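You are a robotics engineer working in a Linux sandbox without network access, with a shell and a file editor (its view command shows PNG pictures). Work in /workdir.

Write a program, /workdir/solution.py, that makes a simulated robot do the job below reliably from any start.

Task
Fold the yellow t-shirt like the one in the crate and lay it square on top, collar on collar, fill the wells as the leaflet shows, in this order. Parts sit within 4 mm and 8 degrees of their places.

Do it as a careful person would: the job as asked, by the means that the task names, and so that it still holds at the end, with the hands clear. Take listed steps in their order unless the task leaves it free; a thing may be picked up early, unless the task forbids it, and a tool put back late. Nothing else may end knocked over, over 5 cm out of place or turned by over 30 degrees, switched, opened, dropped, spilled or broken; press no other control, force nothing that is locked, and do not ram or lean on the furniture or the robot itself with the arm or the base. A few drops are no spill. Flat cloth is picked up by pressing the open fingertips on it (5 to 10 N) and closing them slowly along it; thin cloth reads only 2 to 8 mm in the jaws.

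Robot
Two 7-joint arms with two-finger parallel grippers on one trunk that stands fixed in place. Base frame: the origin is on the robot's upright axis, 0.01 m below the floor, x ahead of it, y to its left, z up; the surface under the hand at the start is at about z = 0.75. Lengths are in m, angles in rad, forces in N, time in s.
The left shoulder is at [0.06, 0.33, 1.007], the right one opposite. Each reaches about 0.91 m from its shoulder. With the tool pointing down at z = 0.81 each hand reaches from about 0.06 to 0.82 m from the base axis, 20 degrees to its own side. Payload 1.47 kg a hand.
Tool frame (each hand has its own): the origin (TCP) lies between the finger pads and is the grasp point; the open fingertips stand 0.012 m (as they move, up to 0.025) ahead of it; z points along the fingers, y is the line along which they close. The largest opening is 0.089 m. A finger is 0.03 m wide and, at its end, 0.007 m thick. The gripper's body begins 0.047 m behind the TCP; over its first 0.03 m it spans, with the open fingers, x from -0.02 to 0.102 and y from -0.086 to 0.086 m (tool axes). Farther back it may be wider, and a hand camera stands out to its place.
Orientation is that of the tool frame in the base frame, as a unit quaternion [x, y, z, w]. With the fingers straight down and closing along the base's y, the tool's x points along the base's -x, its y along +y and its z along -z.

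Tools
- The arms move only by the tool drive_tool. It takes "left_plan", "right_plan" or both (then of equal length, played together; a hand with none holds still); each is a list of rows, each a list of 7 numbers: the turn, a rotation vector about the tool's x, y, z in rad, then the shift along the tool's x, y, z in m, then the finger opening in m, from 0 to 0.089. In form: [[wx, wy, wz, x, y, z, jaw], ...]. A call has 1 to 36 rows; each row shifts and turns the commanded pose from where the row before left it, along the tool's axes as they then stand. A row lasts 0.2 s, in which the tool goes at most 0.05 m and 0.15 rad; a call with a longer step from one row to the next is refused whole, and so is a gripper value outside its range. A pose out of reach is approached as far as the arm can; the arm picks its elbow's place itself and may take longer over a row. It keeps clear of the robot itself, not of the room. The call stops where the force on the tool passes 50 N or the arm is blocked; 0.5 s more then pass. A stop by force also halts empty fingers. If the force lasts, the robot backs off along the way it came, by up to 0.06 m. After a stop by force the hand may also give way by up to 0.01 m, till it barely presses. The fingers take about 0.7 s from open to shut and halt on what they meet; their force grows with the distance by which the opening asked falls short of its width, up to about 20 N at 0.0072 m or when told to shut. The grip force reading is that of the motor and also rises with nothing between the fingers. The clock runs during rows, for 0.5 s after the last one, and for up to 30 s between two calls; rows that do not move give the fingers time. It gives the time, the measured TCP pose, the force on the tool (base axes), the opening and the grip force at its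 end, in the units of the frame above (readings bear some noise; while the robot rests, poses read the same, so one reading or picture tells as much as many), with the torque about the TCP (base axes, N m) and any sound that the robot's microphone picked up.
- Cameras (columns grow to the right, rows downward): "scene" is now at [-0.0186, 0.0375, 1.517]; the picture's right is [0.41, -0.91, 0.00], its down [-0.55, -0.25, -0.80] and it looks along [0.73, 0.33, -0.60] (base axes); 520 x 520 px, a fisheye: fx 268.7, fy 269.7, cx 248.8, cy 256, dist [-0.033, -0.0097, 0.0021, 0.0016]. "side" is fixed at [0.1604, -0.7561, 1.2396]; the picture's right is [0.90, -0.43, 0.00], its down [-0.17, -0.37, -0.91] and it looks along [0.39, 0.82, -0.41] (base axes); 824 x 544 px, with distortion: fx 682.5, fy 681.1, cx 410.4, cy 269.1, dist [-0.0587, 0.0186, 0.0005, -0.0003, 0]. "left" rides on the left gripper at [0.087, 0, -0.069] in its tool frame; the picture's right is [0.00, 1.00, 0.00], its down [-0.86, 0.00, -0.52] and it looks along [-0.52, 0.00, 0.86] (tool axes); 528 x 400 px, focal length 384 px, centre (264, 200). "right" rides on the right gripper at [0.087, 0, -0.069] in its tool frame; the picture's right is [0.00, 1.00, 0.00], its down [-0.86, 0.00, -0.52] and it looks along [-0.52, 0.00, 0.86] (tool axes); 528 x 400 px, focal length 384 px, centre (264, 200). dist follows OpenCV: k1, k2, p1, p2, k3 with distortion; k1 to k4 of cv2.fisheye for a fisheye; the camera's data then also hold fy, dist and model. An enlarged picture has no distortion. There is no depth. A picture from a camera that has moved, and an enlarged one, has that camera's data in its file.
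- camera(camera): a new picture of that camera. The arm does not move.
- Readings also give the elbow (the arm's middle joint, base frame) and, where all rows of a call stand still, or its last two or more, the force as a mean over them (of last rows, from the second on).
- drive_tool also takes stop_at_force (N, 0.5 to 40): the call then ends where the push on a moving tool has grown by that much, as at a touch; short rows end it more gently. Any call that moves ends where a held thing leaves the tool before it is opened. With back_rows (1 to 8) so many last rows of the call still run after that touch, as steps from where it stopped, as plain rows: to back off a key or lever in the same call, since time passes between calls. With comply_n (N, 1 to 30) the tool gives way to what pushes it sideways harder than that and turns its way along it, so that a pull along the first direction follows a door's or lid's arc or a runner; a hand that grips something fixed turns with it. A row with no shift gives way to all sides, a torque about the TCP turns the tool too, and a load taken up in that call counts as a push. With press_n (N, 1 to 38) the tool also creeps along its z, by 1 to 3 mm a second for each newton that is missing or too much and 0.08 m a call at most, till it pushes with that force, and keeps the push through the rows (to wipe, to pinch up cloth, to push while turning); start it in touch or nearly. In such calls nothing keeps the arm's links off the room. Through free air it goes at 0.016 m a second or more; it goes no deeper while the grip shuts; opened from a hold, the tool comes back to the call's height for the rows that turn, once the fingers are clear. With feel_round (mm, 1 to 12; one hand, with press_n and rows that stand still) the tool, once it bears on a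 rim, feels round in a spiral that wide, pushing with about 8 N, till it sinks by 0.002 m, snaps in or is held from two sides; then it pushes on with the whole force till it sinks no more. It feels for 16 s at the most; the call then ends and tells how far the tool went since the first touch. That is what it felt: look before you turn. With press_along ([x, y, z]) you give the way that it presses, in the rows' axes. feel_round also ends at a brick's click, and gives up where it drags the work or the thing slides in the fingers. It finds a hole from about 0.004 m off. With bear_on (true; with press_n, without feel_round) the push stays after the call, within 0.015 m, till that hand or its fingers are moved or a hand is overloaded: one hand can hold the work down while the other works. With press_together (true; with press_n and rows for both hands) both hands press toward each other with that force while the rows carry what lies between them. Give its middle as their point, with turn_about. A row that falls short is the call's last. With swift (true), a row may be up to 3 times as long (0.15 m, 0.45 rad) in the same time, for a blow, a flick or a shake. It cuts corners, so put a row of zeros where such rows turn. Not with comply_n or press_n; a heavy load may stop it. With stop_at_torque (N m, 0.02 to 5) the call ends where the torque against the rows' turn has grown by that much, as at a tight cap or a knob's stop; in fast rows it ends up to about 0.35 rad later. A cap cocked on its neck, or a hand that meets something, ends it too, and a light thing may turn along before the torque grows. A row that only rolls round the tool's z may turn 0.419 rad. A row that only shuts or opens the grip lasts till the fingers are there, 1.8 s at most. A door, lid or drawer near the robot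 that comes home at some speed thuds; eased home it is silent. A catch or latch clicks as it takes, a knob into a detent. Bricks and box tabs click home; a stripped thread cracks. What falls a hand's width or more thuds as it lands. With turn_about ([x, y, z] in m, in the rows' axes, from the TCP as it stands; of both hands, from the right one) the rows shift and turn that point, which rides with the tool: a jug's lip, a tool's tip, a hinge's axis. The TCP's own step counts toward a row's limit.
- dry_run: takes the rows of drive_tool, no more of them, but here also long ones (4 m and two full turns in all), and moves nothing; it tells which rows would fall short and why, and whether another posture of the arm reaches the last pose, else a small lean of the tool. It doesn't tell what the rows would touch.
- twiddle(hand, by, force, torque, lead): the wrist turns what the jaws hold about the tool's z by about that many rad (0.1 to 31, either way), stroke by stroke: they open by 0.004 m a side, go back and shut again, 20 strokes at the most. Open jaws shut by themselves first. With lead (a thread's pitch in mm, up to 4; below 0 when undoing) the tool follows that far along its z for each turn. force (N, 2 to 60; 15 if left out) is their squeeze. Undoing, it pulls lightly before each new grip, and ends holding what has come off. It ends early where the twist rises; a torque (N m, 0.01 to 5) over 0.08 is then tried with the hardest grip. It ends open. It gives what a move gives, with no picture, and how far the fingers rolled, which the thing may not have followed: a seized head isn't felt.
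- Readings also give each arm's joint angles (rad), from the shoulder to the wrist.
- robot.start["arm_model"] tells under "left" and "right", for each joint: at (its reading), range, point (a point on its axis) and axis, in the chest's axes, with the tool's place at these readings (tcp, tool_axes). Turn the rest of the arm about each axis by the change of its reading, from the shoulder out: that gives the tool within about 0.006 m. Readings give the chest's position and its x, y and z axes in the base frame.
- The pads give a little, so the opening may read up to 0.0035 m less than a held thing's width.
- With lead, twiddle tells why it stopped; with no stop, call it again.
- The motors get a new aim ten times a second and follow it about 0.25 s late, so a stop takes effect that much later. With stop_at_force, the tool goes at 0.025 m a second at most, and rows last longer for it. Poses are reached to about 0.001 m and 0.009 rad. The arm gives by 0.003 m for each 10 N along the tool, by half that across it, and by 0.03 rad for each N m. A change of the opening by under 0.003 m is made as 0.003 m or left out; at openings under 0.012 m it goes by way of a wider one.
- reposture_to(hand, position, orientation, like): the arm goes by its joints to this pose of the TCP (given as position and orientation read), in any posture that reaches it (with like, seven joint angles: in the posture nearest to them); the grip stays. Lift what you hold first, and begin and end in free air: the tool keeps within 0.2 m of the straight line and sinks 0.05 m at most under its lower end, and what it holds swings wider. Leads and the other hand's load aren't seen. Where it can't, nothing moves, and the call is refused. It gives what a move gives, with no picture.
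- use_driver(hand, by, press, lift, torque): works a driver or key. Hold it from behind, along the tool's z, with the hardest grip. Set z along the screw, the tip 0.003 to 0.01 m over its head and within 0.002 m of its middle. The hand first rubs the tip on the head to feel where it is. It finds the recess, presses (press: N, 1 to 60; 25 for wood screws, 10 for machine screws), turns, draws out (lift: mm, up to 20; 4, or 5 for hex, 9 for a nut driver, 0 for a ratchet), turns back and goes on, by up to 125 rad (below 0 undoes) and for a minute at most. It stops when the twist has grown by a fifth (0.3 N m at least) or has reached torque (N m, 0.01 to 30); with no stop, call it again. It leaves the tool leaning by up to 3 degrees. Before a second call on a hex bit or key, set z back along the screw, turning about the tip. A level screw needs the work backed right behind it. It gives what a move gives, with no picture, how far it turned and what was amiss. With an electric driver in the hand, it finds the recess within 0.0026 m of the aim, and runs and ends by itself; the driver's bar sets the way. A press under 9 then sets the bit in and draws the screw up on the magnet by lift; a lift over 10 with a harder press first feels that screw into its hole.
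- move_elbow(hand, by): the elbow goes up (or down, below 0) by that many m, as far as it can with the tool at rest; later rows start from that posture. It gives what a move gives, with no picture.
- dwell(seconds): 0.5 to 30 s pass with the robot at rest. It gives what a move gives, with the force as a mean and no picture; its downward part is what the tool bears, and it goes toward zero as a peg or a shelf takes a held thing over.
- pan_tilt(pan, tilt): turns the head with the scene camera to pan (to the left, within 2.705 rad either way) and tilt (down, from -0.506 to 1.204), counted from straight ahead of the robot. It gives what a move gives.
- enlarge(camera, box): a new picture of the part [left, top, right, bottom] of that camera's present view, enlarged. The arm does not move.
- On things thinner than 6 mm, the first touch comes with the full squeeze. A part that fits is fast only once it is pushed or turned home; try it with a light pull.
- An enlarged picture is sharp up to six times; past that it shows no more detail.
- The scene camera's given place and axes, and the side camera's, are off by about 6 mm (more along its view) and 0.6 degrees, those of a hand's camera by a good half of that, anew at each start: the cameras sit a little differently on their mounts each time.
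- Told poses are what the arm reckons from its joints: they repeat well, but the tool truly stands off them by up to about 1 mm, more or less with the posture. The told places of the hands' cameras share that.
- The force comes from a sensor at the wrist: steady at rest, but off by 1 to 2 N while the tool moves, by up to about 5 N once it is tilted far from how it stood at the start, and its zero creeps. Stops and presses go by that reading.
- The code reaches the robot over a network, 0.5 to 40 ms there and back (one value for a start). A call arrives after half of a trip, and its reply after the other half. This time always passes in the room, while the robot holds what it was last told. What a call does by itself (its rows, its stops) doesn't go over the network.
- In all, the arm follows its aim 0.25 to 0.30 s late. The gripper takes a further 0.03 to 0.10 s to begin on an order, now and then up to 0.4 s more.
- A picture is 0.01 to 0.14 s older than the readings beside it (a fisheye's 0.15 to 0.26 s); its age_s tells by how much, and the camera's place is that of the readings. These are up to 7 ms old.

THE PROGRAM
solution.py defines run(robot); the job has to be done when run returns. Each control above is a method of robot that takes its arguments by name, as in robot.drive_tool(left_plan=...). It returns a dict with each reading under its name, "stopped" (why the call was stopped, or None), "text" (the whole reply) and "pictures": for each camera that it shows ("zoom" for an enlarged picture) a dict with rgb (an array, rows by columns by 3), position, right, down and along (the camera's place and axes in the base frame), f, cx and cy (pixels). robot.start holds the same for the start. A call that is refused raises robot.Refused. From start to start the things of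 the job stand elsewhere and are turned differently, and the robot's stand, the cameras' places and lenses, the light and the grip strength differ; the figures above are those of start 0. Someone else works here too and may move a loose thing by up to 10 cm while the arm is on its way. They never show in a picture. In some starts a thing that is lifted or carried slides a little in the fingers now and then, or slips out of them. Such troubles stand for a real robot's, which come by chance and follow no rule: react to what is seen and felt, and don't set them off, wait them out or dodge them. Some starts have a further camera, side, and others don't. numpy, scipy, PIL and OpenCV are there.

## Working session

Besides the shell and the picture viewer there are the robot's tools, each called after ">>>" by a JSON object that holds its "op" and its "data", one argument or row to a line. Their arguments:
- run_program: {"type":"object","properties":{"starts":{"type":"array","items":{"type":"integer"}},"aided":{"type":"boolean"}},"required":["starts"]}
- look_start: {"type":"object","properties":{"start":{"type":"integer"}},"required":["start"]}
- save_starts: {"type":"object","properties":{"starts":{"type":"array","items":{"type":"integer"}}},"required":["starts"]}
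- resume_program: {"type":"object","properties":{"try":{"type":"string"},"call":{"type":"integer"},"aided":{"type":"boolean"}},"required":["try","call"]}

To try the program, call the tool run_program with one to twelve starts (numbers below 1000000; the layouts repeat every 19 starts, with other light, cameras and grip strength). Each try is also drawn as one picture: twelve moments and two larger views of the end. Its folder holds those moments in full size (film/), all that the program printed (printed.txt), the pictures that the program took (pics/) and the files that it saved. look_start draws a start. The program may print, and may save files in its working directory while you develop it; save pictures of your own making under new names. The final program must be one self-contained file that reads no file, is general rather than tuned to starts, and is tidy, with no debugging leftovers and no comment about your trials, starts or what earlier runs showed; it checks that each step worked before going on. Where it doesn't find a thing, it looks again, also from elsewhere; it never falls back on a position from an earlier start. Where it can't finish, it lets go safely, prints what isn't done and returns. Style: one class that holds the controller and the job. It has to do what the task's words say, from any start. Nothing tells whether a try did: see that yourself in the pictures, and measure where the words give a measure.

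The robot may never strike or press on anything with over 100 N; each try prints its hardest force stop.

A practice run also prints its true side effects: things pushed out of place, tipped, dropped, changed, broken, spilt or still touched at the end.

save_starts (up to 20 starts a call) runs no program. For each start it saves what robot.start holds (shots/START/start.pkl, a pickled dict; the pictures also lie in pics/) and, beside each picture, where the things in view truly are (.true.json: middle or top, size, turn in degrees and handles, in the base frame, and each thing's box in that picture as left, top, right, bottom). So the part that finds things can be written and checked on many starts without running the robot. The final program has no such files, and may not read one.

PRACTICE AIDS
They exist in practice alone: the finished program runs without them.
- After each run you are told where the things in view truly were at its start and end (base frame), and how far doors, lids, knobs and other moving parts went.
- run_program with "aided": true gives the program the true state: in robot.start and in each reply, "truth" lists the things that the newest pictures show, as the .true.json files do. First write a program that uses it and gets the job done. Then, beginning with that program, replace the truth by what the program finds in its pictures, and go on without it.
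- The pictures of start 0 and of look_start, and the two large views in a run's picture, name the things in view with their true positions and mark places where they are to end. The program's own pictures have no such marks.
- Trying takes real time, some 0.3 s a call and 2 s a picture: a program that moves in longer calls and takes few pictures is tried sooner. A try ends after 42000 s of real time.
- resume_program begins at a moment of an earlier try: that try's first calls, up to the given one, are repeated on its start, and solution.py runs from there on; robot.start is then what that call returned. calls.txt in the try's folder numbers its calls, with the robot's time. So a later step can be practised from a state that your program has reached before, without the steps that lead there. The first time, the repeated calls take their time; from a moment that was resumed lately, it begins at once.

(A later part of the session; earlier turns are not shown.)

```bash
cd /workdir && ls -la . src dev && wc -l src/*.py dev/*.py
```

```text
.:
total 104
drwxr-xr-x   9 agent agent  4096 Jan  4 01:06 .
drwxr-xr-x  22 root  root   4096 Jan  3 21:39 ..
drwxr-xr-x   3 agent agent  4096 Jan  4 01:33 dev
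-rw-r--r--   1 agent agent   109 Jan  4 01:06 mk.sh
drwxr-xr-x   2 agent agent  4096 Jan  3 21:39 pics
drwxr-xr-x 160 agent agent  4096 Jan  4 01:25 runs
drwxr-xr-x  62 agent agent  4096 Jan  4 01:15 shots
-rw-r--r--   1 agent agent 59890 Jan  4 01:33 solution.py
drwxr-xr-x   2 agent agent  4096 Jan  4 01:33 src
drwxr-xr-x   3 agent agent  4096 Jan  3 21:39 start0
drwxr-xr-x   2 agent agent  4096 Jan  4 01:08 tmp

dev:
total 196
drwxr-xr-x 3 agent agent  4096 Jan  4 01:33 .
drwxr-xr-x 9 agent agent  4096 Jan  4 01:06 ..
drwxr-xr-x 2 agent agent  4096 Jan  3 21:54 __pycache__
-rw-r--r-- 1 agent agent 11693 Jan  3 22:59 base.py
-rw-r--r-- 1 agent agent  3400 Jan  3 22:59 cam.py
-rw-r--r-- 1 agent agent   822 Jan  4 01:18 d1.py
-rw-r--r-- 1 agent agent   366 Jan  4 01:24 d2.py
-rw-r--r-- 1 agent agent  1035 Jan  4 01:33 d3.py
-rw-r--r-- 1 agent agent  1217 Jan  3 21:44 e1.py
-rw-r--r-- 1 agent agent  4007 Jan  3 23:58 e10.py
-rw-r--r-- 1 agent agent  4585 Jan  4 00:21 e11.py
-rw-r--r-- 1 agent agent  4064 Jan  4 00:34 e12.py
-rw-r--r-- 1 agent agent  1617 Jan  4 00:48 e13.py
-rw-r--r-- 1 agent agent  1566 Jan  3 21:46 e2.py
-rw-r--r-- 1 agent agent  1630 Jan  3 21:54 e3.py
-rw-r--r-- 1 agent agent  1570 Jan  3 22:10 e4.py
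-rw-r--r-- 1 agent agent  2679 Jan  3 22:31 e5.py
-rw-r--r-- 1 agent agent  2391 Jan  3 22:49 e6.py
-rw-r--r-- 1 agent agent  3598 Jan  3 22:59 e7.py
-rw-r--r-- 1 agent agent  2258 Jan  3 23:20 e8.py
-rw-r--r-- 1 agent agent  3834 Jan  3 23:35 e9.py
-rw-r--r-- 1 agent agent  1206 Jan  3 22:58 hm.py
-rw-r--r-- 1 agent agent  1159 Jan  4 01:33 hooks.py
-rw-r--r-- 1 agent agent  2077 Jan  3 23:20 lib2.py
-rw-r--r-- 1 agent agent  3824 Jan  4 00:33 lib3.py
-rw-r--r-- 1 agent agent   869 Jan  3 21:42 mont.py
-rw-r--r-- 1 agent agent  2080 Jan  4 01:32 off.py
-rw-r--r-- 1 agent agent  1178 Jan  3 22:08 show.py
-rw-r--r-- 1 agent agent 57388 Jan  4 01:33 sol.py
-rw-r--r-- 1 agent agent   308 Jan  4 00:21 tail.py
-rw-r--r-- 1 agent agent   179 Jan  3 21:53 truth.py
-rw-r--r-- 1 agent agent   177 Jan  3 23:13 w.sh

src:
total 84
drwxr-xr-x 2 agent agent  4096 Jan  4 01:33 .
drwxr-xr-x 9 agent agent  4096 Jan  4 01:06 ..
-rw-r--r-- 1 agent agent  1998 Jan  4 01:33 00_head.py
-rw-r--r-- 1 agent agent  2562 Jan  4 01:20 05_util.py
-rw-r--r-- 1 agent agent  1013 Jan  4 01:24 06_shapes.py
-rw-r--r-- 1 agent agent 11512 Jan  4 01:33 10_motion.py
-rw-r--r-- 1 agent agent  3995 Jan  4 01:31 20_see.py
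-rw-r--r-- 1 agent agent  2893 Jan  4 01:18 22_cal.py
-rw-r--r-- 1 agent agent  5054 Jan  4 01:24 24_fit.py
-rw-r--r-- 1 agent agent 12508 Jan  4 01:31 30_parts.py
-rw-r--r-- 1 agent agent  3488 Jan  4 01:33 40_clothsee.py
-rw-r--r-- 1 agent agent  9874 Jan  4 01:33 45_cloth.py
-rw-r--r-- 1 agent agent  2491 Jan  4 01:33 60_job.py
    36 src/00_head.py
    76 src/05_util.py
    24 src/06_shapes.py
   241 src/10_motion.py
    75 src/20_see.py
    45 src/22_cal.py
    76 src/24_fit.py
   209 src/30_parts.py
    59 src/40_clothsee.py
   156 src/45_cloth.py
    51 src/60_job.py
   213 dev/base.py
    62 dev/cam.py
    14 dev/d1.py
     9 dev/d2.py
    20 dev/d3.py
    21 dev/e1.py
    52 dev/e10.py
    61 dev/e11.py
    56 dev/e12.py
    23 dev/e13.py
    26 dev/e2.py
    25 dev/e3.py
    29 dev/e4.py
    44 dev/e5.py
    40 dev/e6.py
    58 dev/e7.py
    37 dev/e8.py
    57 dev/e9.py
    21 dev/hm.py
    21 dev/hooks.py
    33 dev/lib2.py
    59 dev/lib3.py
    16 dev/mont.py
    31 dev/off.py
    17 dev/show.py
  1048 dev/sol.py
    11 dev/tail.py
     6 dev/truth.py
  3158 total
```

```bash
cd /workdir && cat src/00_head.py src/05_util.py src/06_shapes.py src/10_motion.py
```

```text
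"""Pack a gift crate: fold a t-shirt onto the one in the crate, then stand four parts in their wells."""
from collections import namedtuple
from itertools import islice

import cv2
import numpy as np
from scipy.ndimage import binary_fill_holes
from scipy.optimize import least_squares, minimize
from scipy.spatial.transform import Rotation

HANDS = ('left', 'right')
SIDE = dict(left=1, right=-1)
UP = np.array([0.0, 0.0, 1.0])
WIDE = 0.089                                # largest opening of the jaws
LENS = np.array([0.087, 0.0, -0.069])       # hand camera in the tool frame
LENS_TILT = 0.543                           # lean of the tool at which its camera looks straight down
WRIST = 0.247                               # from the wrist to the TCP
WRIST_REACH = 0.632                         # usable distance from shoulder to wrist

CRATE = (0.0, 0.0, 0.311, 0.371)            # shapes in the crate's frame: x away from the robot, y to the left
CRATE_INSIDE = (0.0, 0.0, 0.295, 0.355)
RIM, STRIP, FLOOR = 0.036, 0.027, 0.008     # heights of the crate's rim, the top of its wells and its floor
PILE, PILE_TOP = (0.0, 0.05, 0.244, 0.215), 0.029
CELL = 0.002                                # grid on which cloth is mapped

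# In the leaflet's order: footprint, outline of the top, height, colour of the side, and the well.
Part = namedtuple('Part', 'size top height colour well')
PARTS = {'coffee tin': Part((0.052,), (0.052,), 0.095, 'red', (-0.1085, -0.1306, 0.054)),
         'honey jar': Part((0.044,), (0.0385,), 0.065, 'amber', (-0.036, -0.1306, 0.046)),
         'nut tin': Part((0.056,), (0.056,), 0.056, 'blue', (0.0362, -0.1306, 0.058)),
         'soap carton': Part((0.05, 0.028), (0.05, 0.028), 0.07, 'white', (0.1093, -0.1306, 0.052, 0.03))}

# The left half of the shirt's outline when it lies flat, from the middle of its hem, with the collar toward the robot.
SHIRT = np.array([(0, 0), (0, 0.175), (-0.283, 0.17), (-0.27, 0.207), (-0.36, 0.265), (-0.472, 0.053), (-0.458, 0)])




def unit(v):
    v = np.asarray(v, float)
    return v / max(np.linalg.norm(v), 1e-9)


def norm(v):
    return np.linalg.norm(v, axis=-1)


def heading(v):
    return float(np.arctan2(v[1], v[0]))


def ray(angle):
    return np.stack([np.cos(angle), np.sin(angle)], -1)


def wrap(angle, period=2 * np.pi):
    return (angle + period / 2) % period - period / 2


def at(xy, z):
    """Points of the plane, set at height z."""
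    xy = np.asarray(xy, float)
    return np.concatenate([xy, np.broadcast_to(np.asarray(z, float)[..., None], xy.shape[:-1] + (1,))], -1)


def outward(frame, points):
    """Points given in a plane frame (x, y, turn), in the frame around it."""
    c, s = ray(frame[2])
    return np.asarray(points, float) @ np.array([[c, s], [-s, c]]) + frame[:2]


def inward(frame, points):
    c, s = ray(frame[2])
    return (np.asarray(points, float) - frame[:2]) @ np.array([[c, -s], [s, c]])


def tilt(lean, toward):
    """The turn that swings something pointing down toward the given heading."""
    return Rotation.from_rotvec(lean * np.array([np.sin(toward), -np.cos(toward), 0.0]))


def tool(yaw, lean=0.0, toward=None):
    """Fingers down with the camera side toward yaw, then leaning toward yaw or another heading."""
    return tilt(lean, yaw if toward is None else toward) * Rotation.from_euler('xz', [np.pi, yaw])


def grid(low, high, cell):
    """Points of a rectangle of the plane, as an array of x by y by 2."""
    return np.stack(np.meshgrid(*[np.arange(a, b, cell) for a, b in zip(low, high)], indexing='ij'), -1)


def disc(radius):
    return cv2.getStructuringElement(cv2.MORPH_ELLIPSE, (2 * radius + 1,) * 2)


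def blobs(mask):
    """The connected pieces of a mask, largest first."""
    count, labels, stats, _ = cv2.connectedComponentsWithStats(mask.astype(np.uint8))
    return [labels == i for i in sorted(range(1, count), key=lambda i: -stats[i, cv2.CC_STAT_AREA])[:12]]


def colours(rgb):
    """Masks of the colours that matter here. In the sun, yellow is clipped in red and green."""
    r, g, b = np.moveaxis(rgb.astype(np.float32) + 4, -1, 0)
    return dict(yellow=((b < 0.68 * g) & (g > 0.72 * r) & (g < 1.06 * r) & (g > 35)) | ((g > 250) & (b < 0.85 * g)),
                red=(r > 1.45 * g) & (r > 1.45 * b) & (g < 1.3 * b) & (r > 35),
                amber=(b < 0.72 * g) & (g < 1.02 * r) & (r > 35),
                green=(g > 1.06 * r) & (g > 1.2 * b) & (g > 35),
                blue=(b > 1.3 * r) & (b > 1.1 * g) & (b > 25),
                white=(b > 0.78 * r) & (b < 1.3 * r) & (g > 60))


def outline(*shapes):
    """Points and normals' headings along circles (x, y, diameter) and rectangles (x, y, length, width)."""
    points, normals = [], []
    for x, y, *size in shapes:
        if len(size) == 1:
            angles = np.linspace(0, 2 * np.pi, 48, endpoint=False)
            points.append([x, y] + size[0] / 2 * ray(angles))
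        else:
            angles = np.repeat(np.arange(4) * np.pi / 2, 12)
            along = np.tile(np.linspace(-0.88, 0.88, 12), 4)[:, None] * ray(angles + np.pi / 2)
            points.append([x, y] + (ray(angles) + along) * size / 2)
        normals.append(angles)
    return np.concatenate(points), np.concatenate(normals)


def beyond(frame, size, points):
    """How far points lie outside a circle or rectangle of this size; below 0 inside it."""
    points = inward(frame, points)
    if len(size) == 1:
        return norm(points) - size[0] / 2
    out = abs(points) - np.divide(size, 2)
    return norm(np.maximum(out, 0)) + np.minimum(out.max(-1), 0)




class Packer:
    """Controller and job. Once the bench is found, x runs from its front edge to the back,
    y from the crate's left wall to the left and z from its top upward."""

    def __init__(self, robot):
        self.robot = robot
        self.last = robot.start
        self.origin = np.array([0.0, 0.0, 0.745])
        self.axes = Rotation.identity()
        self.jaw = {h: WIDE for h in HANDS}
        self.holding = set()
        self.parked = set(HANDS)
        self.mount = {h: np.zeros(6) for h in HANDS}
        self.crate = None
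        self.bench = grid([-0.02, -0.3], [0.6, 0.82], CELL)
        self.shots = []
        self.cloth = None
        self.parts = {}
        self.done = []

    # ------------------------------------------------------------------ moving

    def note(self, *words):
        print('[%.0f]' % self.last['time'], *[np.round(w, 4) if isinstance(w, (np.ndarray, float, np.floating)) else w for w in words], flush=True)

    def local(self, point):
        return self.axes.inv().apply(np.asarray(point, float) - self.origin)

    def pose(self, h):
        return self.local(self.last[h + '_position']), self.axes.inv() * Rotation.from_quat(self.last[h + '_orientation'])

    def width(self, h):
        return self.last[h + '_grip_width']

    def load(self, h):
        return self.last[h + '_wrist_force'][2]

    def shoulder(self, h):
        return self.local([0.06, 0.33 if h == 'left' else -0.33, 1.007])

    def bearing(self, h, point):
        return heading(np.asarray(point)[:2] - self.shoulder(h)[:2])

    def distance(self, h, point):
        return float(norm(np.asarray(point)[:2] - self.shoulder(h)[:2]))

    def stretch(self, h, p, R):
        """How far the wrist is from the shoulder with the tool at this pose."""
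        z = R.apply(UP)
        v = p - WRIST * z - self.shoulder(h)
        return float(np.hypot(v @ z, norm(v - (v @ z) * z) - 0.076))

    @staticmethod
    def tip(jaw):
        """How far the fingertips stand ahead of the TCP at this opening."""
        return np.sqrt(0.055 ** 2 - (jaw / 2 - 0.009) ** 2) - 0.030

    def fingertips(self, h):
        p, R = self.pose(h)
        return p + R.apply(UP * self.tip(self.jaw[h]))

    def tips_at(self, xy, z, R, jaw):
        """The way point that has the fingertips over xy, their lowest corner at height z."""
        low = abs(R.apply([0.015, 0, 0])[2]) + abs(R.apply([0, jaw / 2 + 0.004, 0])[2])
        return at(xy, z + low) - R.apply(UP * self.tip(jaw)), R, jaw

    def over(self, h, xy, z, yaw, jaw=0.0, lean=0.0):
        """Like tips_at, with the tool leaning away from the shoulder as much as the reach asks for."""
        yaw = np.clip(yaw, self.bearing(h, xy) - 2.8, self.bearing(h, xy) + 2.8)
        for lean in np.arange(lean, 1.7, 0.03):
            way = self.tips_at(xy, z, tool(yaw, lean, self.bearing(h, xy)), jaw)
            if self.stretch(h, *way[:2]) < WRIST_REACH - 0.006 or lean > 1.0 + 2.5 * z:
                break
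        return way

    def yaw(self, h):
        """Heading of the tool's camera side, counted so that it lies within the wrist's turn."""
        p, R = self.pose(h)
        return self.yaw_of(h, p, R)

    def yaw_of(self, h, p, R):
        q = R.as_quat()
        return self.bearing(h, p) + wrap(2 * np.arctan2(q[1], q[0]) - self.bearing(h, p))

    def rows(self, ways, step, turn):
        """Rows of drive_tool that lead through way points (position, orientation, opening)."""
        now = {h: (*self.pose(h), self.jaw[h]) for h in ways}
        rows = {h: [] for h in ways}
        for goals in zip(*ways.values()):
            goals = dict(zip(ways, goals))
            spin = {h: (now[h][1].inv() * goals[h][1]).as_rotvec() for h in ways}
            n = int(max(max(norm(goals[h][0] - now[h][0]) / step, norm(spin[h]) / turn) for h in ways)) + 1
            for h in ways:
                (p, R, jaw), (q, _, opening) = now[h], goals[h]
                for i in range(n):
                    shift = (R * Rotation.from_rotvec(spin[h] * i / n)).inv().apply((q - p) / n)
                    gap = np.clip(jaw + (opening - jaw) * (i + 1) / n, 0, WIDE)
                    rows[h].append([float(x) for x in (*spin[h] / n, *shift, gap)])
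            now = goals
        return rows

    def move(self, ways, step=0.048, rest=0, **options):
        """Drive through way points, {hand: [way, ...]}. Tells whether a stop that was asked for ended it.
        Raises RuntimeError where something held is lost or the arm is stopped by anything else."""
        swift = step > 0.05
        if swift:
            options['swift'] = True
        rows = self.rows(ways, step, 0.4 if swift else 0.148)
        for h in ways:
            rows[h] += [[0.0] * 6 + rows[h][-1][6:]] * rest
        for first in range(0, len(rows[h]), 36):
            plans = {h + '_plan': rows[h][first:first + 36] for h in ways}
            self.last = self.robot.drive_tool(**plans, **options)
            self.jaw.update({h: plans[h + '_plan'][-1][6] for h in ways})
            why = self.last['stopped']
            if not why:
                continue
            if 'left the tool' in why and not self.holding & set(ways):
                return self.move({h: w[-1:] for h, w in ways.items()}, step, rest, **options)
            if 'asked' in why:
                return True
            raise RuntimeError(why)
        return False

    def go(self, h, *ways, **options):
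        return self.move({h: list(ways)}, **options)

    def shifted(self, h, by, jaw=None):
        p, R = self.pose(h)
        return p + by, R, self.jaw[h] if jaw is None else jaw

    def arrived(self, h, way, within=0.004):
        p, R = self.pose(h)
        return norm(p - way[0]) < within and (R.inv() * way[1]).magnitude() < 0.06

    def reposture(self, h, way):
        """Go to a pose by the joints, ending with the elbow up and the wrist near the middle of its turn."""
        p = self.axes.apply(way[0]) + self.origin
        swing = heading(p[:2] - self.axes.apply(self.shoulder(h))[:2] - self.origin[:2])
        swing *= self.robot.start.get('arm_model', {}).get(h, {}).get('axis', [UP if h == 'right' else -UP])[0][2]
        self.last = self.robot.reposture_to(hand=h, position=p.tolist(), like=[float(swing), 0, 0, 1.5, 0, 1.0, 0],
                                            orientation=(self.axes * way[1]).as_quat().tolist())

    def travel(self, goals, clear=0.17, step=0.13, exact=True):
        """Take hands through free air to {hand: way}: up to a clear height, across, and down.
        A hand that has nothing to do is first put aside."""
        for h in set(HANDS) - set(goals) - self.parked - self.holding:
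            self.park(h)
        self.parked -= set(goals)
        self.glide(goals, clear, step)
        if exact and not all(self.arrived(h, goal) for h, goal in goals.items()):
            self.move({h: [goal] for h, goal in goals.items()}, rest=1)
        for h, goal in goals.items():
            if exact and not self.arrived(h, goal, 0.008):
                self.note('REPOSTURE', h, goal[0], self.pose(h)[0], self.last[h + '_joint angles'])
                self.go(h, self.shifted(h, UP * max(0.0, clear + 0.05 - self.pose(h)[0][2])))
                self.reposture(h, (at(goal[0][:2], max(goal[0][2], clear + 0.05)), goal[1]))
                self.go(h, goal)

    def glide(self, goals, clear=0.17, step=0.13):
        ways = {}
        for h, (q, S, jaw) in goals.items():
            p, R = self.pose(h)
            a, b = self.yaw(h), self.yaw_of(h, q, S)
            leans = [(X * tool(y).inv()).as_rotvec() for X, y in ((R, a), (S, b))]
            p, top = at(p[:2], max(p[2], clear)), at(q[:2], max(q[2], clear))
            middle = Rotation.from_rotvec(np.mean(leans, 0)) * tool((a + b) / 2)
            ways[h] = [(p, R, self.jaw[h]), ((p + top) / 2, middle, jaw), (top, S, jaw), (q, S, jaw)]
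        keep = [any(self.pose(h)[0][2] < clear - 0.005 for h in goals), True, True,
                any(goal[0][2] < clear for goal in goals.values())]
        self.move({h: [w for w, k in zip(ways[h], keep) if k] for h in goals}, step)

    def rest_pose(self, h):
        out = SIDE[h] * 0.5 - self.axes.as_rotvec()[2]
        return at(self.shoulder(h)[:2] + 0.36 * ray(out), 0.33), tool(out, 0.2), WIDE

    def park(self, *hands):
        self.glide({h: self.rest_pose(h) for h in hands})
        self.parked |= set(hands)

    # ------------------------------------------------------------------ pictures

    def picture(self, h):
        """A picture of a hand's camera, with what is needed to project into it."""
        shot = self.robot.camera(camera=h)['pictures'][h]
        return dict(hand=h, rgb=np.ascontiguousarray(shot['rgb']), f=shot['f'], position=np.array(shot['position']),
                    centre=np.array([shot['cx'], shot['cy']]) - 0.5,
                    axes=np.array([shot['right'], shot['down'], shot['along']]).T)

    def camera(self, shot):
        """Place and axes of a picture's camera, corrected for how it sits on its mount."""
        mount = self.mount[shot['hand']]
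        axes = self.axes.inv().as_matrix() @ shot['axes'] @ Rotation.from_rotvec(mount[3:]).as_matrix()
        return self.local(shot['position'] + shot['axes'] @ mount[:3]), axes

    def project(self, shot, points):
        eye, axes = self.camera(shot)
        v = (points - eye) @ axes
        return (shot['f'] * v[..., :2] / np.maximum(v[..., 2:], 1e-3) + shot['centre']).astype(np.float32)

    def sight(self, shot, pixels):
        """The camera's place and the directions in which it sees these pixels."""
        eye, axes = self.camera(shot)
        v = at((pixels - shot['centre']) / shot['f'], 1.0) @ axes.T
        return eye, v / norm(v)[..., None]

    @staticmethod
    def unhidden(shot):
        """1 where the open fingers do not cover the picture."""
        seen = np.ones(shot['rgb'].shape[:2], np.float32)
        finger = np.array([[1.2, 0.8], [1.2, 0.6], [0.60, 0.10], [0.38, 0.10], [0.30, 0.34], [0.36, 0.8]])
        for side in (1, -1):
            cv2.fillPoly(seen, [(finger * [side, 1] * shot['f'] + shot['centre']).astype(np.int32)], 0)
        return seen

    def sample(self, shot, image, points):
        """What an image made from this picture holds at a 2-D array of points."""
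        return cv2.remap(image, self.project(shot, points), None, cv2.INTER_LINEAR)

    def view_pose(self, h, point, distance, yaw, slant):
        """The pose that looks at a point from as near to this slant as the arm allows."""
        for slant in sorted(np.arange(-0.3, 1.2, 0.02), key=lambda s: abs(s - slant)):
            swing = tilt(slant, self.bearing(h, point))
            R = swing * tool(yaw, LENS_TILT)
            p = point + swing.apply(UP * distance) - R.apply(LENS)
            ahead = (p - R.apply(UP * WRIST) - self.shoulder(h))[:2] @ ray(self.bearing(h, point))
            if ahead > 0.16 and self.stretch(h, p, R) < WRIST_REACH - 0.015:
                break
        return p, R, WIDE

    def look(self, h, xy, distance, turn=0.0, slant=0.0, z=0.0):
        """Take a picture of a place, the camera's side turned by so much from straight away from the shoulder."""
        way = self.view_pose(h, at(xy, z), distance, self.bearing(h, xy) + turn, slant)
        self.travel({h: way}, exact=False)
        self.go(h, self.shifted(h, 0))
        return self.picture(h)

    def nearer(self, xy):
        return min(HANDS, key=lambda h: self.distance(h, xy))
```

```bash
cd /workdir && cat src/40_clothsee.py src/45_cloth.py dev/d3.py dev/hooks.py dev/tail.py
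```

```text
    # ------------------------------------------------------------------ seeing the shirt

    def cloth_in(self, shots, XY, z):
        """Mask of the largest piece of shirt that the pictures show on a grid at height z."""
        votes, count = 0.0, 0.0
        for shot in shots:
            tint = colours(cv2.GaussianBlur(shot['rgb'], (0, 0), 0.8))
            seen = self.sample(shot, self.unhidden(shot), at(XY, z)) > 0.99
            votes = votes + seen * self.sample(shot, tint['yellow'].astype(np.float32), at(XY, z))
            count = count + seen
        mask = (votes > 0.6 * count) & (XY[..., 0] > 0)
        mask &= beyond(self.crate, CRATE[2:], XY) > 0.012 if z < PILE_TOP else True
        pieces = blobs(cv2.morphologyEx(mask.astype(np.uint8), cv2.MORPH_OPEN, disc(1)))
        if not pieces or pieces[0].sum() * CELL ** 2 < 0.012:
            raise RuntimeError('the shirt is nowhere in sight')
        return binary_fill_holes(pieces[0])

    def observe(self, middle, distance=0.6):
        """Map the shirt on the bench from two sides. Gives the points that it covers."""
        aims = [np.add(middle, [0, side * 0.2 * distance]) for side in (1, -1)]
        self.shots = [self.look('left', aim, distance, -self.bearing('left', aim)) for aim in aims]
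        self.cloth = self.cloth_in(self.shots, self.bench, 0.005)
        return self.bench[self.cloth]

    def outside(self, points):
        """How far points lie outside the shirt as it was last mapped; below 0 inside it."""
        out, inside = (cv2.distanceTransform(m.astype(np.uint8), cv2.DIST_L2, 5) for m in (~self.cloth, self.cloth))
        index = ((points - self.bench[0, 0]) / CELL).astype(np.float32)
        return CELL * cv2.remap(out - inside, index[None, :, ::-1], None, cv2.INTER_LINEAR, borderMode=cv2.BORDER_REPLICATE)[0]

    def fit_shirt(self):
        """The frame of the spread shirt, and how far its body and its top are from lying flat."""
        half = np.concatenate([np.linspace(a, b, int(norm(b - a) / 0.01), endpoint=False) for a, b in zip(SHIRT, SHIRT[1:])])
        edge = np.concatenate([half, half * [1, -1]])
        body = edge[:, 0] > -0.24
        cloth = self.bench[self.cloth]
        hem = np.percentile(cloth[:, 0], 99)
        start = np.array([hem, cloth[cloth[:, 0] > hem - 0.2, 1].mean(), 0.0])
        frame = least_squares(lambda x: self.outside(outward(start + x - 1, edge[body])), np.ones(3),
                              loss='soft_l1', f_scale=0.003, diff_step=0.003).x - 1 + start
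        off = abs(self.outside(outward(frame, edge)))
        return frame, np.percentile(off[body], 95), np.percentile(off[~body & (outward(frame, edge)[:, 0] > -0.01)], 90)

    @staticmethod
    def corner(cloth, tip, inset):
        """Where and with what heading of the tool to pinch a corner of the cloth."""
        out = unit(tip - cloth[norm(cloth - tip) < 0.05].mean(0))
        return tip - inset * out, wrap(heading(out) + np.pi / 2, np.pi)

    @staticmethod
    def box(cloth):
        """Frame and size of the smallest rectangle round the cloth that lies roughly along the bench's axes."""
        boxes = []
        for turn in np.arange(-0.5, 0.5, 0.01):
            low, high = np.percentile(inward(np.array([0, 0, turn]), cloth), [0.5, 99.5], axis=0)
            boxes.append((np.prod(high - low), turn, outward(np.array([0, 0, turn]), (low + high) / 2), high - low))
        _, turn, middle, size = min(boxes)
        return at(middle, turn), size

    # ------------------------------------------------------------------ handling the shirt

    def level_way(self, h, places, z, yaw, jaw, lean=0.0):
        """Heading and lean, near those asked, that put both fingertips evenly on each of the places."""
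        options = sorted((abs(turn) + 1.5 * more, yaw + turn, lean + more)
                         for turn in np.arange(-0.6, 0.61, 0.1) for more in np.arange(0, 1.11 - lean, 0.05))
        for _, yaw, lean in options:
            if all(self.stretch(h, *self.tips_at(xy, z, tool(yaw, lean), jaw)[:2]) < WRIST_REACH for xy in places):
                return yaw, lean
        raise RuntimeError('the shirt is out of reach')

    def touch(self, ways, force):
        """Set fingertips down near way points, one hand after the other. Gives the way points that press with force."""
        self.travel({h: (p + UP * 0.018, R, jaw) for h, (p, R, jaw) in ways.items()}, clear=0.12)
        pressed = {}
        for h, (p, R, jaw) in ways.items():
            idle = self.load(h)
            self.go(h, (p - UP * 0.006, R, jaw), step=0.004, stop_at_force=3)
            pressed[h] = self.pose(h)[0] - UP * np.clip(force - self.load(h) + idle, -8, force) * 0.0003, R, jaw
            self.note('touch', h, self.pose(h)[0] - p, self.load(h) - idle)
        return pressed

    def pinch(self, grips, jaw=0.05, lean=0.0, z=0.0):
        """Pinch up cloth at {hand: (place, heading of the tool)}. Gives the headings used."""
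        poses = {h: self.level_way(h, [xy], z, yaw, jaw, lean) for h, (xy, yaw) in grips.items()}
        ways = self.touch({h: self.tips_at(grips[h][0], z, tool(*poses[h]), jaw) for h in grips}, 5)
        self.move({h: [(p, R, jaw), (p - R.apply(UP) * (self.tip(0) - self.tip(jaw)), R, 0.0)] for h, (p, R, _) in ways.items()})
        self.note('pinch', {h: (np.round(grips[h][0], 3).tolist(), np.round(poses[h], 2).tolist(), self.width(h)) for h in grips})
        if min(map(self.width, grips)) < 0.0007:
            raise RuntimeError('the fingers have missed the cloth')
        self.holding |= set(grips)
        return {h: poses[h][0] for h in grips}

    def lead(self, ways, **options):
        """Move with cloth in the fingers, and check that it is still there."""
        self.move(ways, **options)
        self.note('lead', [(np.round(self.pose(h)[0] - ways[h][-1][0], 3).tolist(), self.width(h)) for h in ways])
        if min(map(self.width, ways)) < 0.0004:
            raise RuntimeError('the cloth has slipped from the fingers')

    def let_go(self, *hands, jaw=0.03):
        self.holding -= set(hands)
        self.move({h: [self.shifted(h, UP * z, jaw) for z in (0.002, 0.004, 0.09)] for h in hands})

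    def abreast(self, span, yaws, *stops):
        """Way points for both hands, span apart, at stops (frame of their middle, height, least lean)."""
        return {h: [self.over(h, outward(np.array(frame), [0, SIDE[h] * span / 2]), z, yaws[h], lean=lean)
                    for frame, z, lean in stops] for h in HANDS}

    def work_line(self):
        """Where across the bench the shirt is spread."""
        return self.crate[1] + CRATE[3] / 2 + 0.31

    def fan_out(self, cloth, tip, twist):
        """Lift the shirt by a tip till it hangs free, turn it, and lay it out toward the left."""
        place, yaw = self.corner(cloth, tip, 0.012)
        yaw = self.pinch(dict(left=(place, yaw)), 0.06)['left']
        y, turned = self.work_line(), 0.2 + twist
        self.lead(dict(left=[self.over('left', xy, z, yaw + share * (turned - yaw)) for xy, z, share in (
            (place, 0.1, 0), ((place + [0.14, y]) / 2, 0.45, 0.3), ((0.14, y), 0.58, 0.65), ((0.238, y - 0.21), 0.58, 1))]), rest=4)
        self.lead(dict(left=[self.over('left', xy, z, turned) for xy, z in (
            ((0.226, y + 0.03), 0.29), ((0.214, y + 0.27), 0.04), ((0.21, y + 0.35), 0.012))]), step=0.1)
        self.let_go('left')

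    def spread(self, cloth):
        """Take the fanned shirt by both cuffs, stretch it, and lay it toward the robot with its top over the edge."""
        apex = cloth[cloth[:, 1].argmax()]
        away, angle = norm(cloth - apex), np.arctan2(cloth[:, 0] - apex[0], apex[1] - cloth[:, 1])
        nearest = angle[away > min(0.495, away.max() - 0.02)].min()
        cuff = cloth[np.argmax(away * (angle < nearest + 0.07))]
        grips = dict(left=self.corner(cloth, apex, 0.008), right=self.corner(cloth, cuff, 0.008))
        yaws, y, square = self.pinch(grips), self.work_line(), dict(left=0.0, right=0.0)
        ways = self.abreast(0.44, yaws, (at((apex + cuff) / 2, heading(apex - cuff) - np.pi / 2), 0.1, 0))
        self.lead({h: ways[h] + high for h, high in self.abreast(0.43, square, ((0.2, y, 0), 0.43, 0)).items()})
        self.lead(self.abreast(0.53, square, ((0.2, y, 0), 0.43, 0)), stop_at_force=3)
        span = norm(self.fingertips('left') - self.fingertips('right')) - 0.015
        self.note('span', span)
        y -= np.clip(2 * (self.distance('right', (0.35, y - span / 2)) - 0.85), 0, 0.08)
        over = self.V.get('over', 0.04)
        self.lead(self.abreast(span, square, ((0.35, y, 0), 0.4, 0)), rest=3)
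        self.lead(self.abreast(span, square, *(((x, y, 0), z, lean) for x, z, lean in (
            (0.34, 0.36, 0), (0.16, 0.18, 0.4), (0.03, 0.05, 0.3), (-over, 0.012, 0.1)))))
        self.let_go('left')
        self.press_slide('left', np.array([0.265 - over, y]), [(0.265 - self.V.get('feed', 0.1), y), (0.375, self.work_line())], 'right')

    def press_slide(self, h, place, path, other=None):
        """Press open fingertips on the shirt and slide it along a path, once the other hand has let go."""
        R = tool(*self.level_way(h, [place, *path], 0.0, 0.0, 0.085))
        p, R, jaw = self.touch({h: self.tips_at(place, 0.0, R, 0.085)}, 6)[h]
        self.go(h, (p, R, jaw))
        if other:
            self.let_go(other)
        for xy in path:
            self.go(h, (p + at(xy - place, 0.0), R, jaw), step=0.015, rest=1)
            self.note('slide', self.load(h), self.pose(h)[0] - p - at(xy - place, 0.0))
            self.snap('slide')
        self.go(h, self.shifted(h, UP * 0.08))

    def fold_over(self, start, end):
        """Pinch the cloth's edge and lay it over in an arc."""
        yaw = self.pinch(dict(left=(start, wrap(heading(end - start) + np.pi / 2, np.pi))))['left']
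        R, top = self.pose('left')[1], 0.42 * norm(end - start)
        self.lead(dict(left=[self.tips_at(start + share * (end - start), 0.013 + rise * top, R, 0.0)
                             for share, rise in ((0.04, 0.25), (0.18, 0.65), (0.5, 1), (0.82, 0.65), (1, 0))]))
        if self.V.get('stroke'):
            self.holding.clear()
            on = end + 0.035 * unit(end - start)
            self.go('left', *(self.tips_at(xy, z, R, 0.024) for xy, z in ((end, 0.012), (end, 0.011), (on, 0.011), (on, 0.08))), step=0.03)
        else:
            self.let_go('left')

    def fold_sides(self, frame):
        for side in (1, -1):
            low = next((x for x in np.arange(-0.04, -0.11, -0.01) if self.distance('left', outward(frame, [x, side * 0.17])) < 0.83), -0.11)
            hem, mid, sleeve = (low, 0.166, 0.066), (-0.2, 0.162, 0.06), (-0.325, 0.228, -0.006)
            for x, start, end in ((hem, mid, sleeve), (sleeve, mid, hem), ((-0.3, 0.214, 0.004), hem))[self.V.get('order', 0)]:
                self.fold_over(*outward(frame, [[x, side * start], [x, side * end]]))

    def fold_in_half(self, cloth, y):
        """Take the strip by both shoulders, draw it back to line y, and lay the shoulders on the hem."""
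        frame, size = self.box(cloth)
        strip, span = inward(frame, cloth), 0.176
        x = np.mean([strip[abs(strip[:, 1] - side * (span / 2 - 0.01)) < 0.005, 0].min() for side in (1, -1)]) + 0.014
        yaws = {h: SIDE[h] * np.pi / 2 for h in HANDS}
        self.pinch({h: (outward(frame, [x, SIDE[h] * span / 2]), frame[2] + yaws[h]) for h in HANDS}, 0.06)
        back = max(self.shoulder('left')[0] + 0.25, -0.16)
        self.lead(self.abreast(span, yaws, (at(outward(frame, [x, 0]), frame[2]), 0.03, 0), *(
            ((back + on, y, 0), z, 0) for on, z in ((0, 0.04), (0.035, 0.077), (0.13, 0.11), (0.31, 0.11)))))
        self.shots = [self.picture(h) for h in HANDS]
        self.snap('mid')
        hem = back + 0.40
        self.lead(self.abreast(span, yaws, ((hem - 0.04, y, 0), 0.06, 0), ((hem - 0.012, y, 0), 0.02, 0)), step=0.04)
        self.let_go(*HANDS)

    def lay_on_pile(self, cloth):
        """Take the folded shirt by its two far corners and lay it on the one in the crate, fold first."""
        frame, size = self.box(cloth)
        pack = inward(frame, cloth)
        x = min(pack[abs(pack[:, 1] - side * (size[1] / 2 - 0.025)) < 0.005, 0].max() for side in (1, -1)) - 0.018
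        across = pack[abs(pack[:, 0] - x + 0.005) < 0.005, 1]
        middle, span = (across.max() + across.min()) / 2, max(np.ptp(across) - 0.016, 0.18)
        yaws = self.pinch({h: (outward(frame, [x, middle + SIDE[h] * span / 2]), frame[2] + 0.15) for h in HANDS}, 0.06, 0.3)
        pile, hang = at(outward(self.crate, PILE[:2]), self.crate[2]), x + size[0] / 2

        def stop(base, back, z):
            return at(outward(base, [x - back * hang, middle]), base[2]), z, 0.3

        high = hang + PILE_TOP + 0.035
        self.lead(self.abreast(span, yaws, stop(frame, 0.05, 0.05), stop(frame, 0.4, high)))
        yaws = {h: pile[2] for h in HANDS}
        self.lead(self.abreast(span, yaws, stop(pile, 0.9, high), stop(pile, 1.03, high - 0.02)), step=0.03, rest=2)
        self.snap('hang')
        self.lead(self.abreast(span, yaws, *(stop(pile, back, PILE_TOP + 0.008 + rise * hang)
                                             for back, rise in ((0.97, 0.93), (0.5, 0.6), (0.12, 0.22), (0, 0)))), step=0.03)
        self.let_go(*HANDS, jaw=0.05)

def run(robot):
    b = Dev(robot); k = START % 12
    b.V = dict(over=[0.025, 0.05][k % 2], feed=[0.09, 0.12][k // 2 % 2], order=k % 3, stroke=k // 3 % 2); b.note(b.V)
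    robot.pan_tilt(pan=0.4, tilt=0.85)
    b.survey(); b.take_stock()
    b.persist(b.clear_bench, -0.1)
    y = b.work_line()
    P = b.observe((0.22, y + 0.12)); d = P - P.mean(0)
    b.fan_out(P, P[np.argmax(norm(d) + 0.3 * d[:, 1])], -np.pi)
    b.spread(b.observe((0.22, y + 0.08)))
    b.observe((0.24, y)); frame, body, top = b.fit_shirt(); b.note('FIT', frame, body, top)
    if body > 0.015 or top > 0.03: return
    b.fold_sides(frame)
    y2, goal = b.plan_transfer()
    b.fold_in_half(b.observe((0.24, y)), y2)
    P = b.observe((0.16, y2), 0.45); b.note('BOX', *b.box(P))
    b.persist(b.slide_crate, goal); b.note(goal, b.crate)
    b.lay_on_pile(P)
    p = outward(b.crate, PILE[:2]); b.shots = [b.look('right', p + [0, s * 0.05], 0.42, 0, 0.25 + 0.25 * s) for s in (-1, 1)]; b.count += 1; b.tell('end', robot.camera(camera='right')); b.dump('end')

import os, pickle, time
START = int(os.getcwd().split('start')[-1].split('_')[0]) if 'start' in os.getcwd() else -1
class Dev(Packer):
    V = {}; count = 0; t0 = time.time()
    def snap(self, name):
        r = self.robot.camera(camera='scene'); self.count += 1
        cv2.imwrite('c%02d_%s.png' % (self.count, name), r['pictures']['scene']['rgb'][..., ::-1])
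        self.tell(name, r)
        if name == 'mid': self.dump(name)
    def tell(self, name, r):
        for t in r.get('truth') or []:
            if t['name'] == 'yellow t-shirt':
                self.keys = self.local(t['own_corners'] + [t['neck']])
                self.note('TRUE', name, '%.0fmin' % ((time.time() - self.t0) / 60), np.round(1000 * self.keys).astype(int).tolist(), t['lies_open'], 'top', t['top_z'] - self.origin[2])
    def dump(self, name):
        pickle.dump({k: v for k, v in self.__dict__.items() if k not in ('robot', 'bench', 'last')}, open('o%02d_%s.pkl' % (self.count, name), 'wb'))
    def observe(self, *a, **k):
        P = super().observe(*a, **k); self.count += 1
        self.tell('obs', self.robot.camera(camera='left')); self.dump('obs')
        return P
_run = run
def run(robot):
    import sys, traceback
    out = sys.stdout
    sys.stdout = open('log.txt', 'w')
    try:
        _run(robot)
    except Exception:
        traceback.print_exc(file=sys.stdout); print(repr(sys.exc_info()[1]), file=out)
    finally:
        sys.stdout.close(); sys.stdout = out
```

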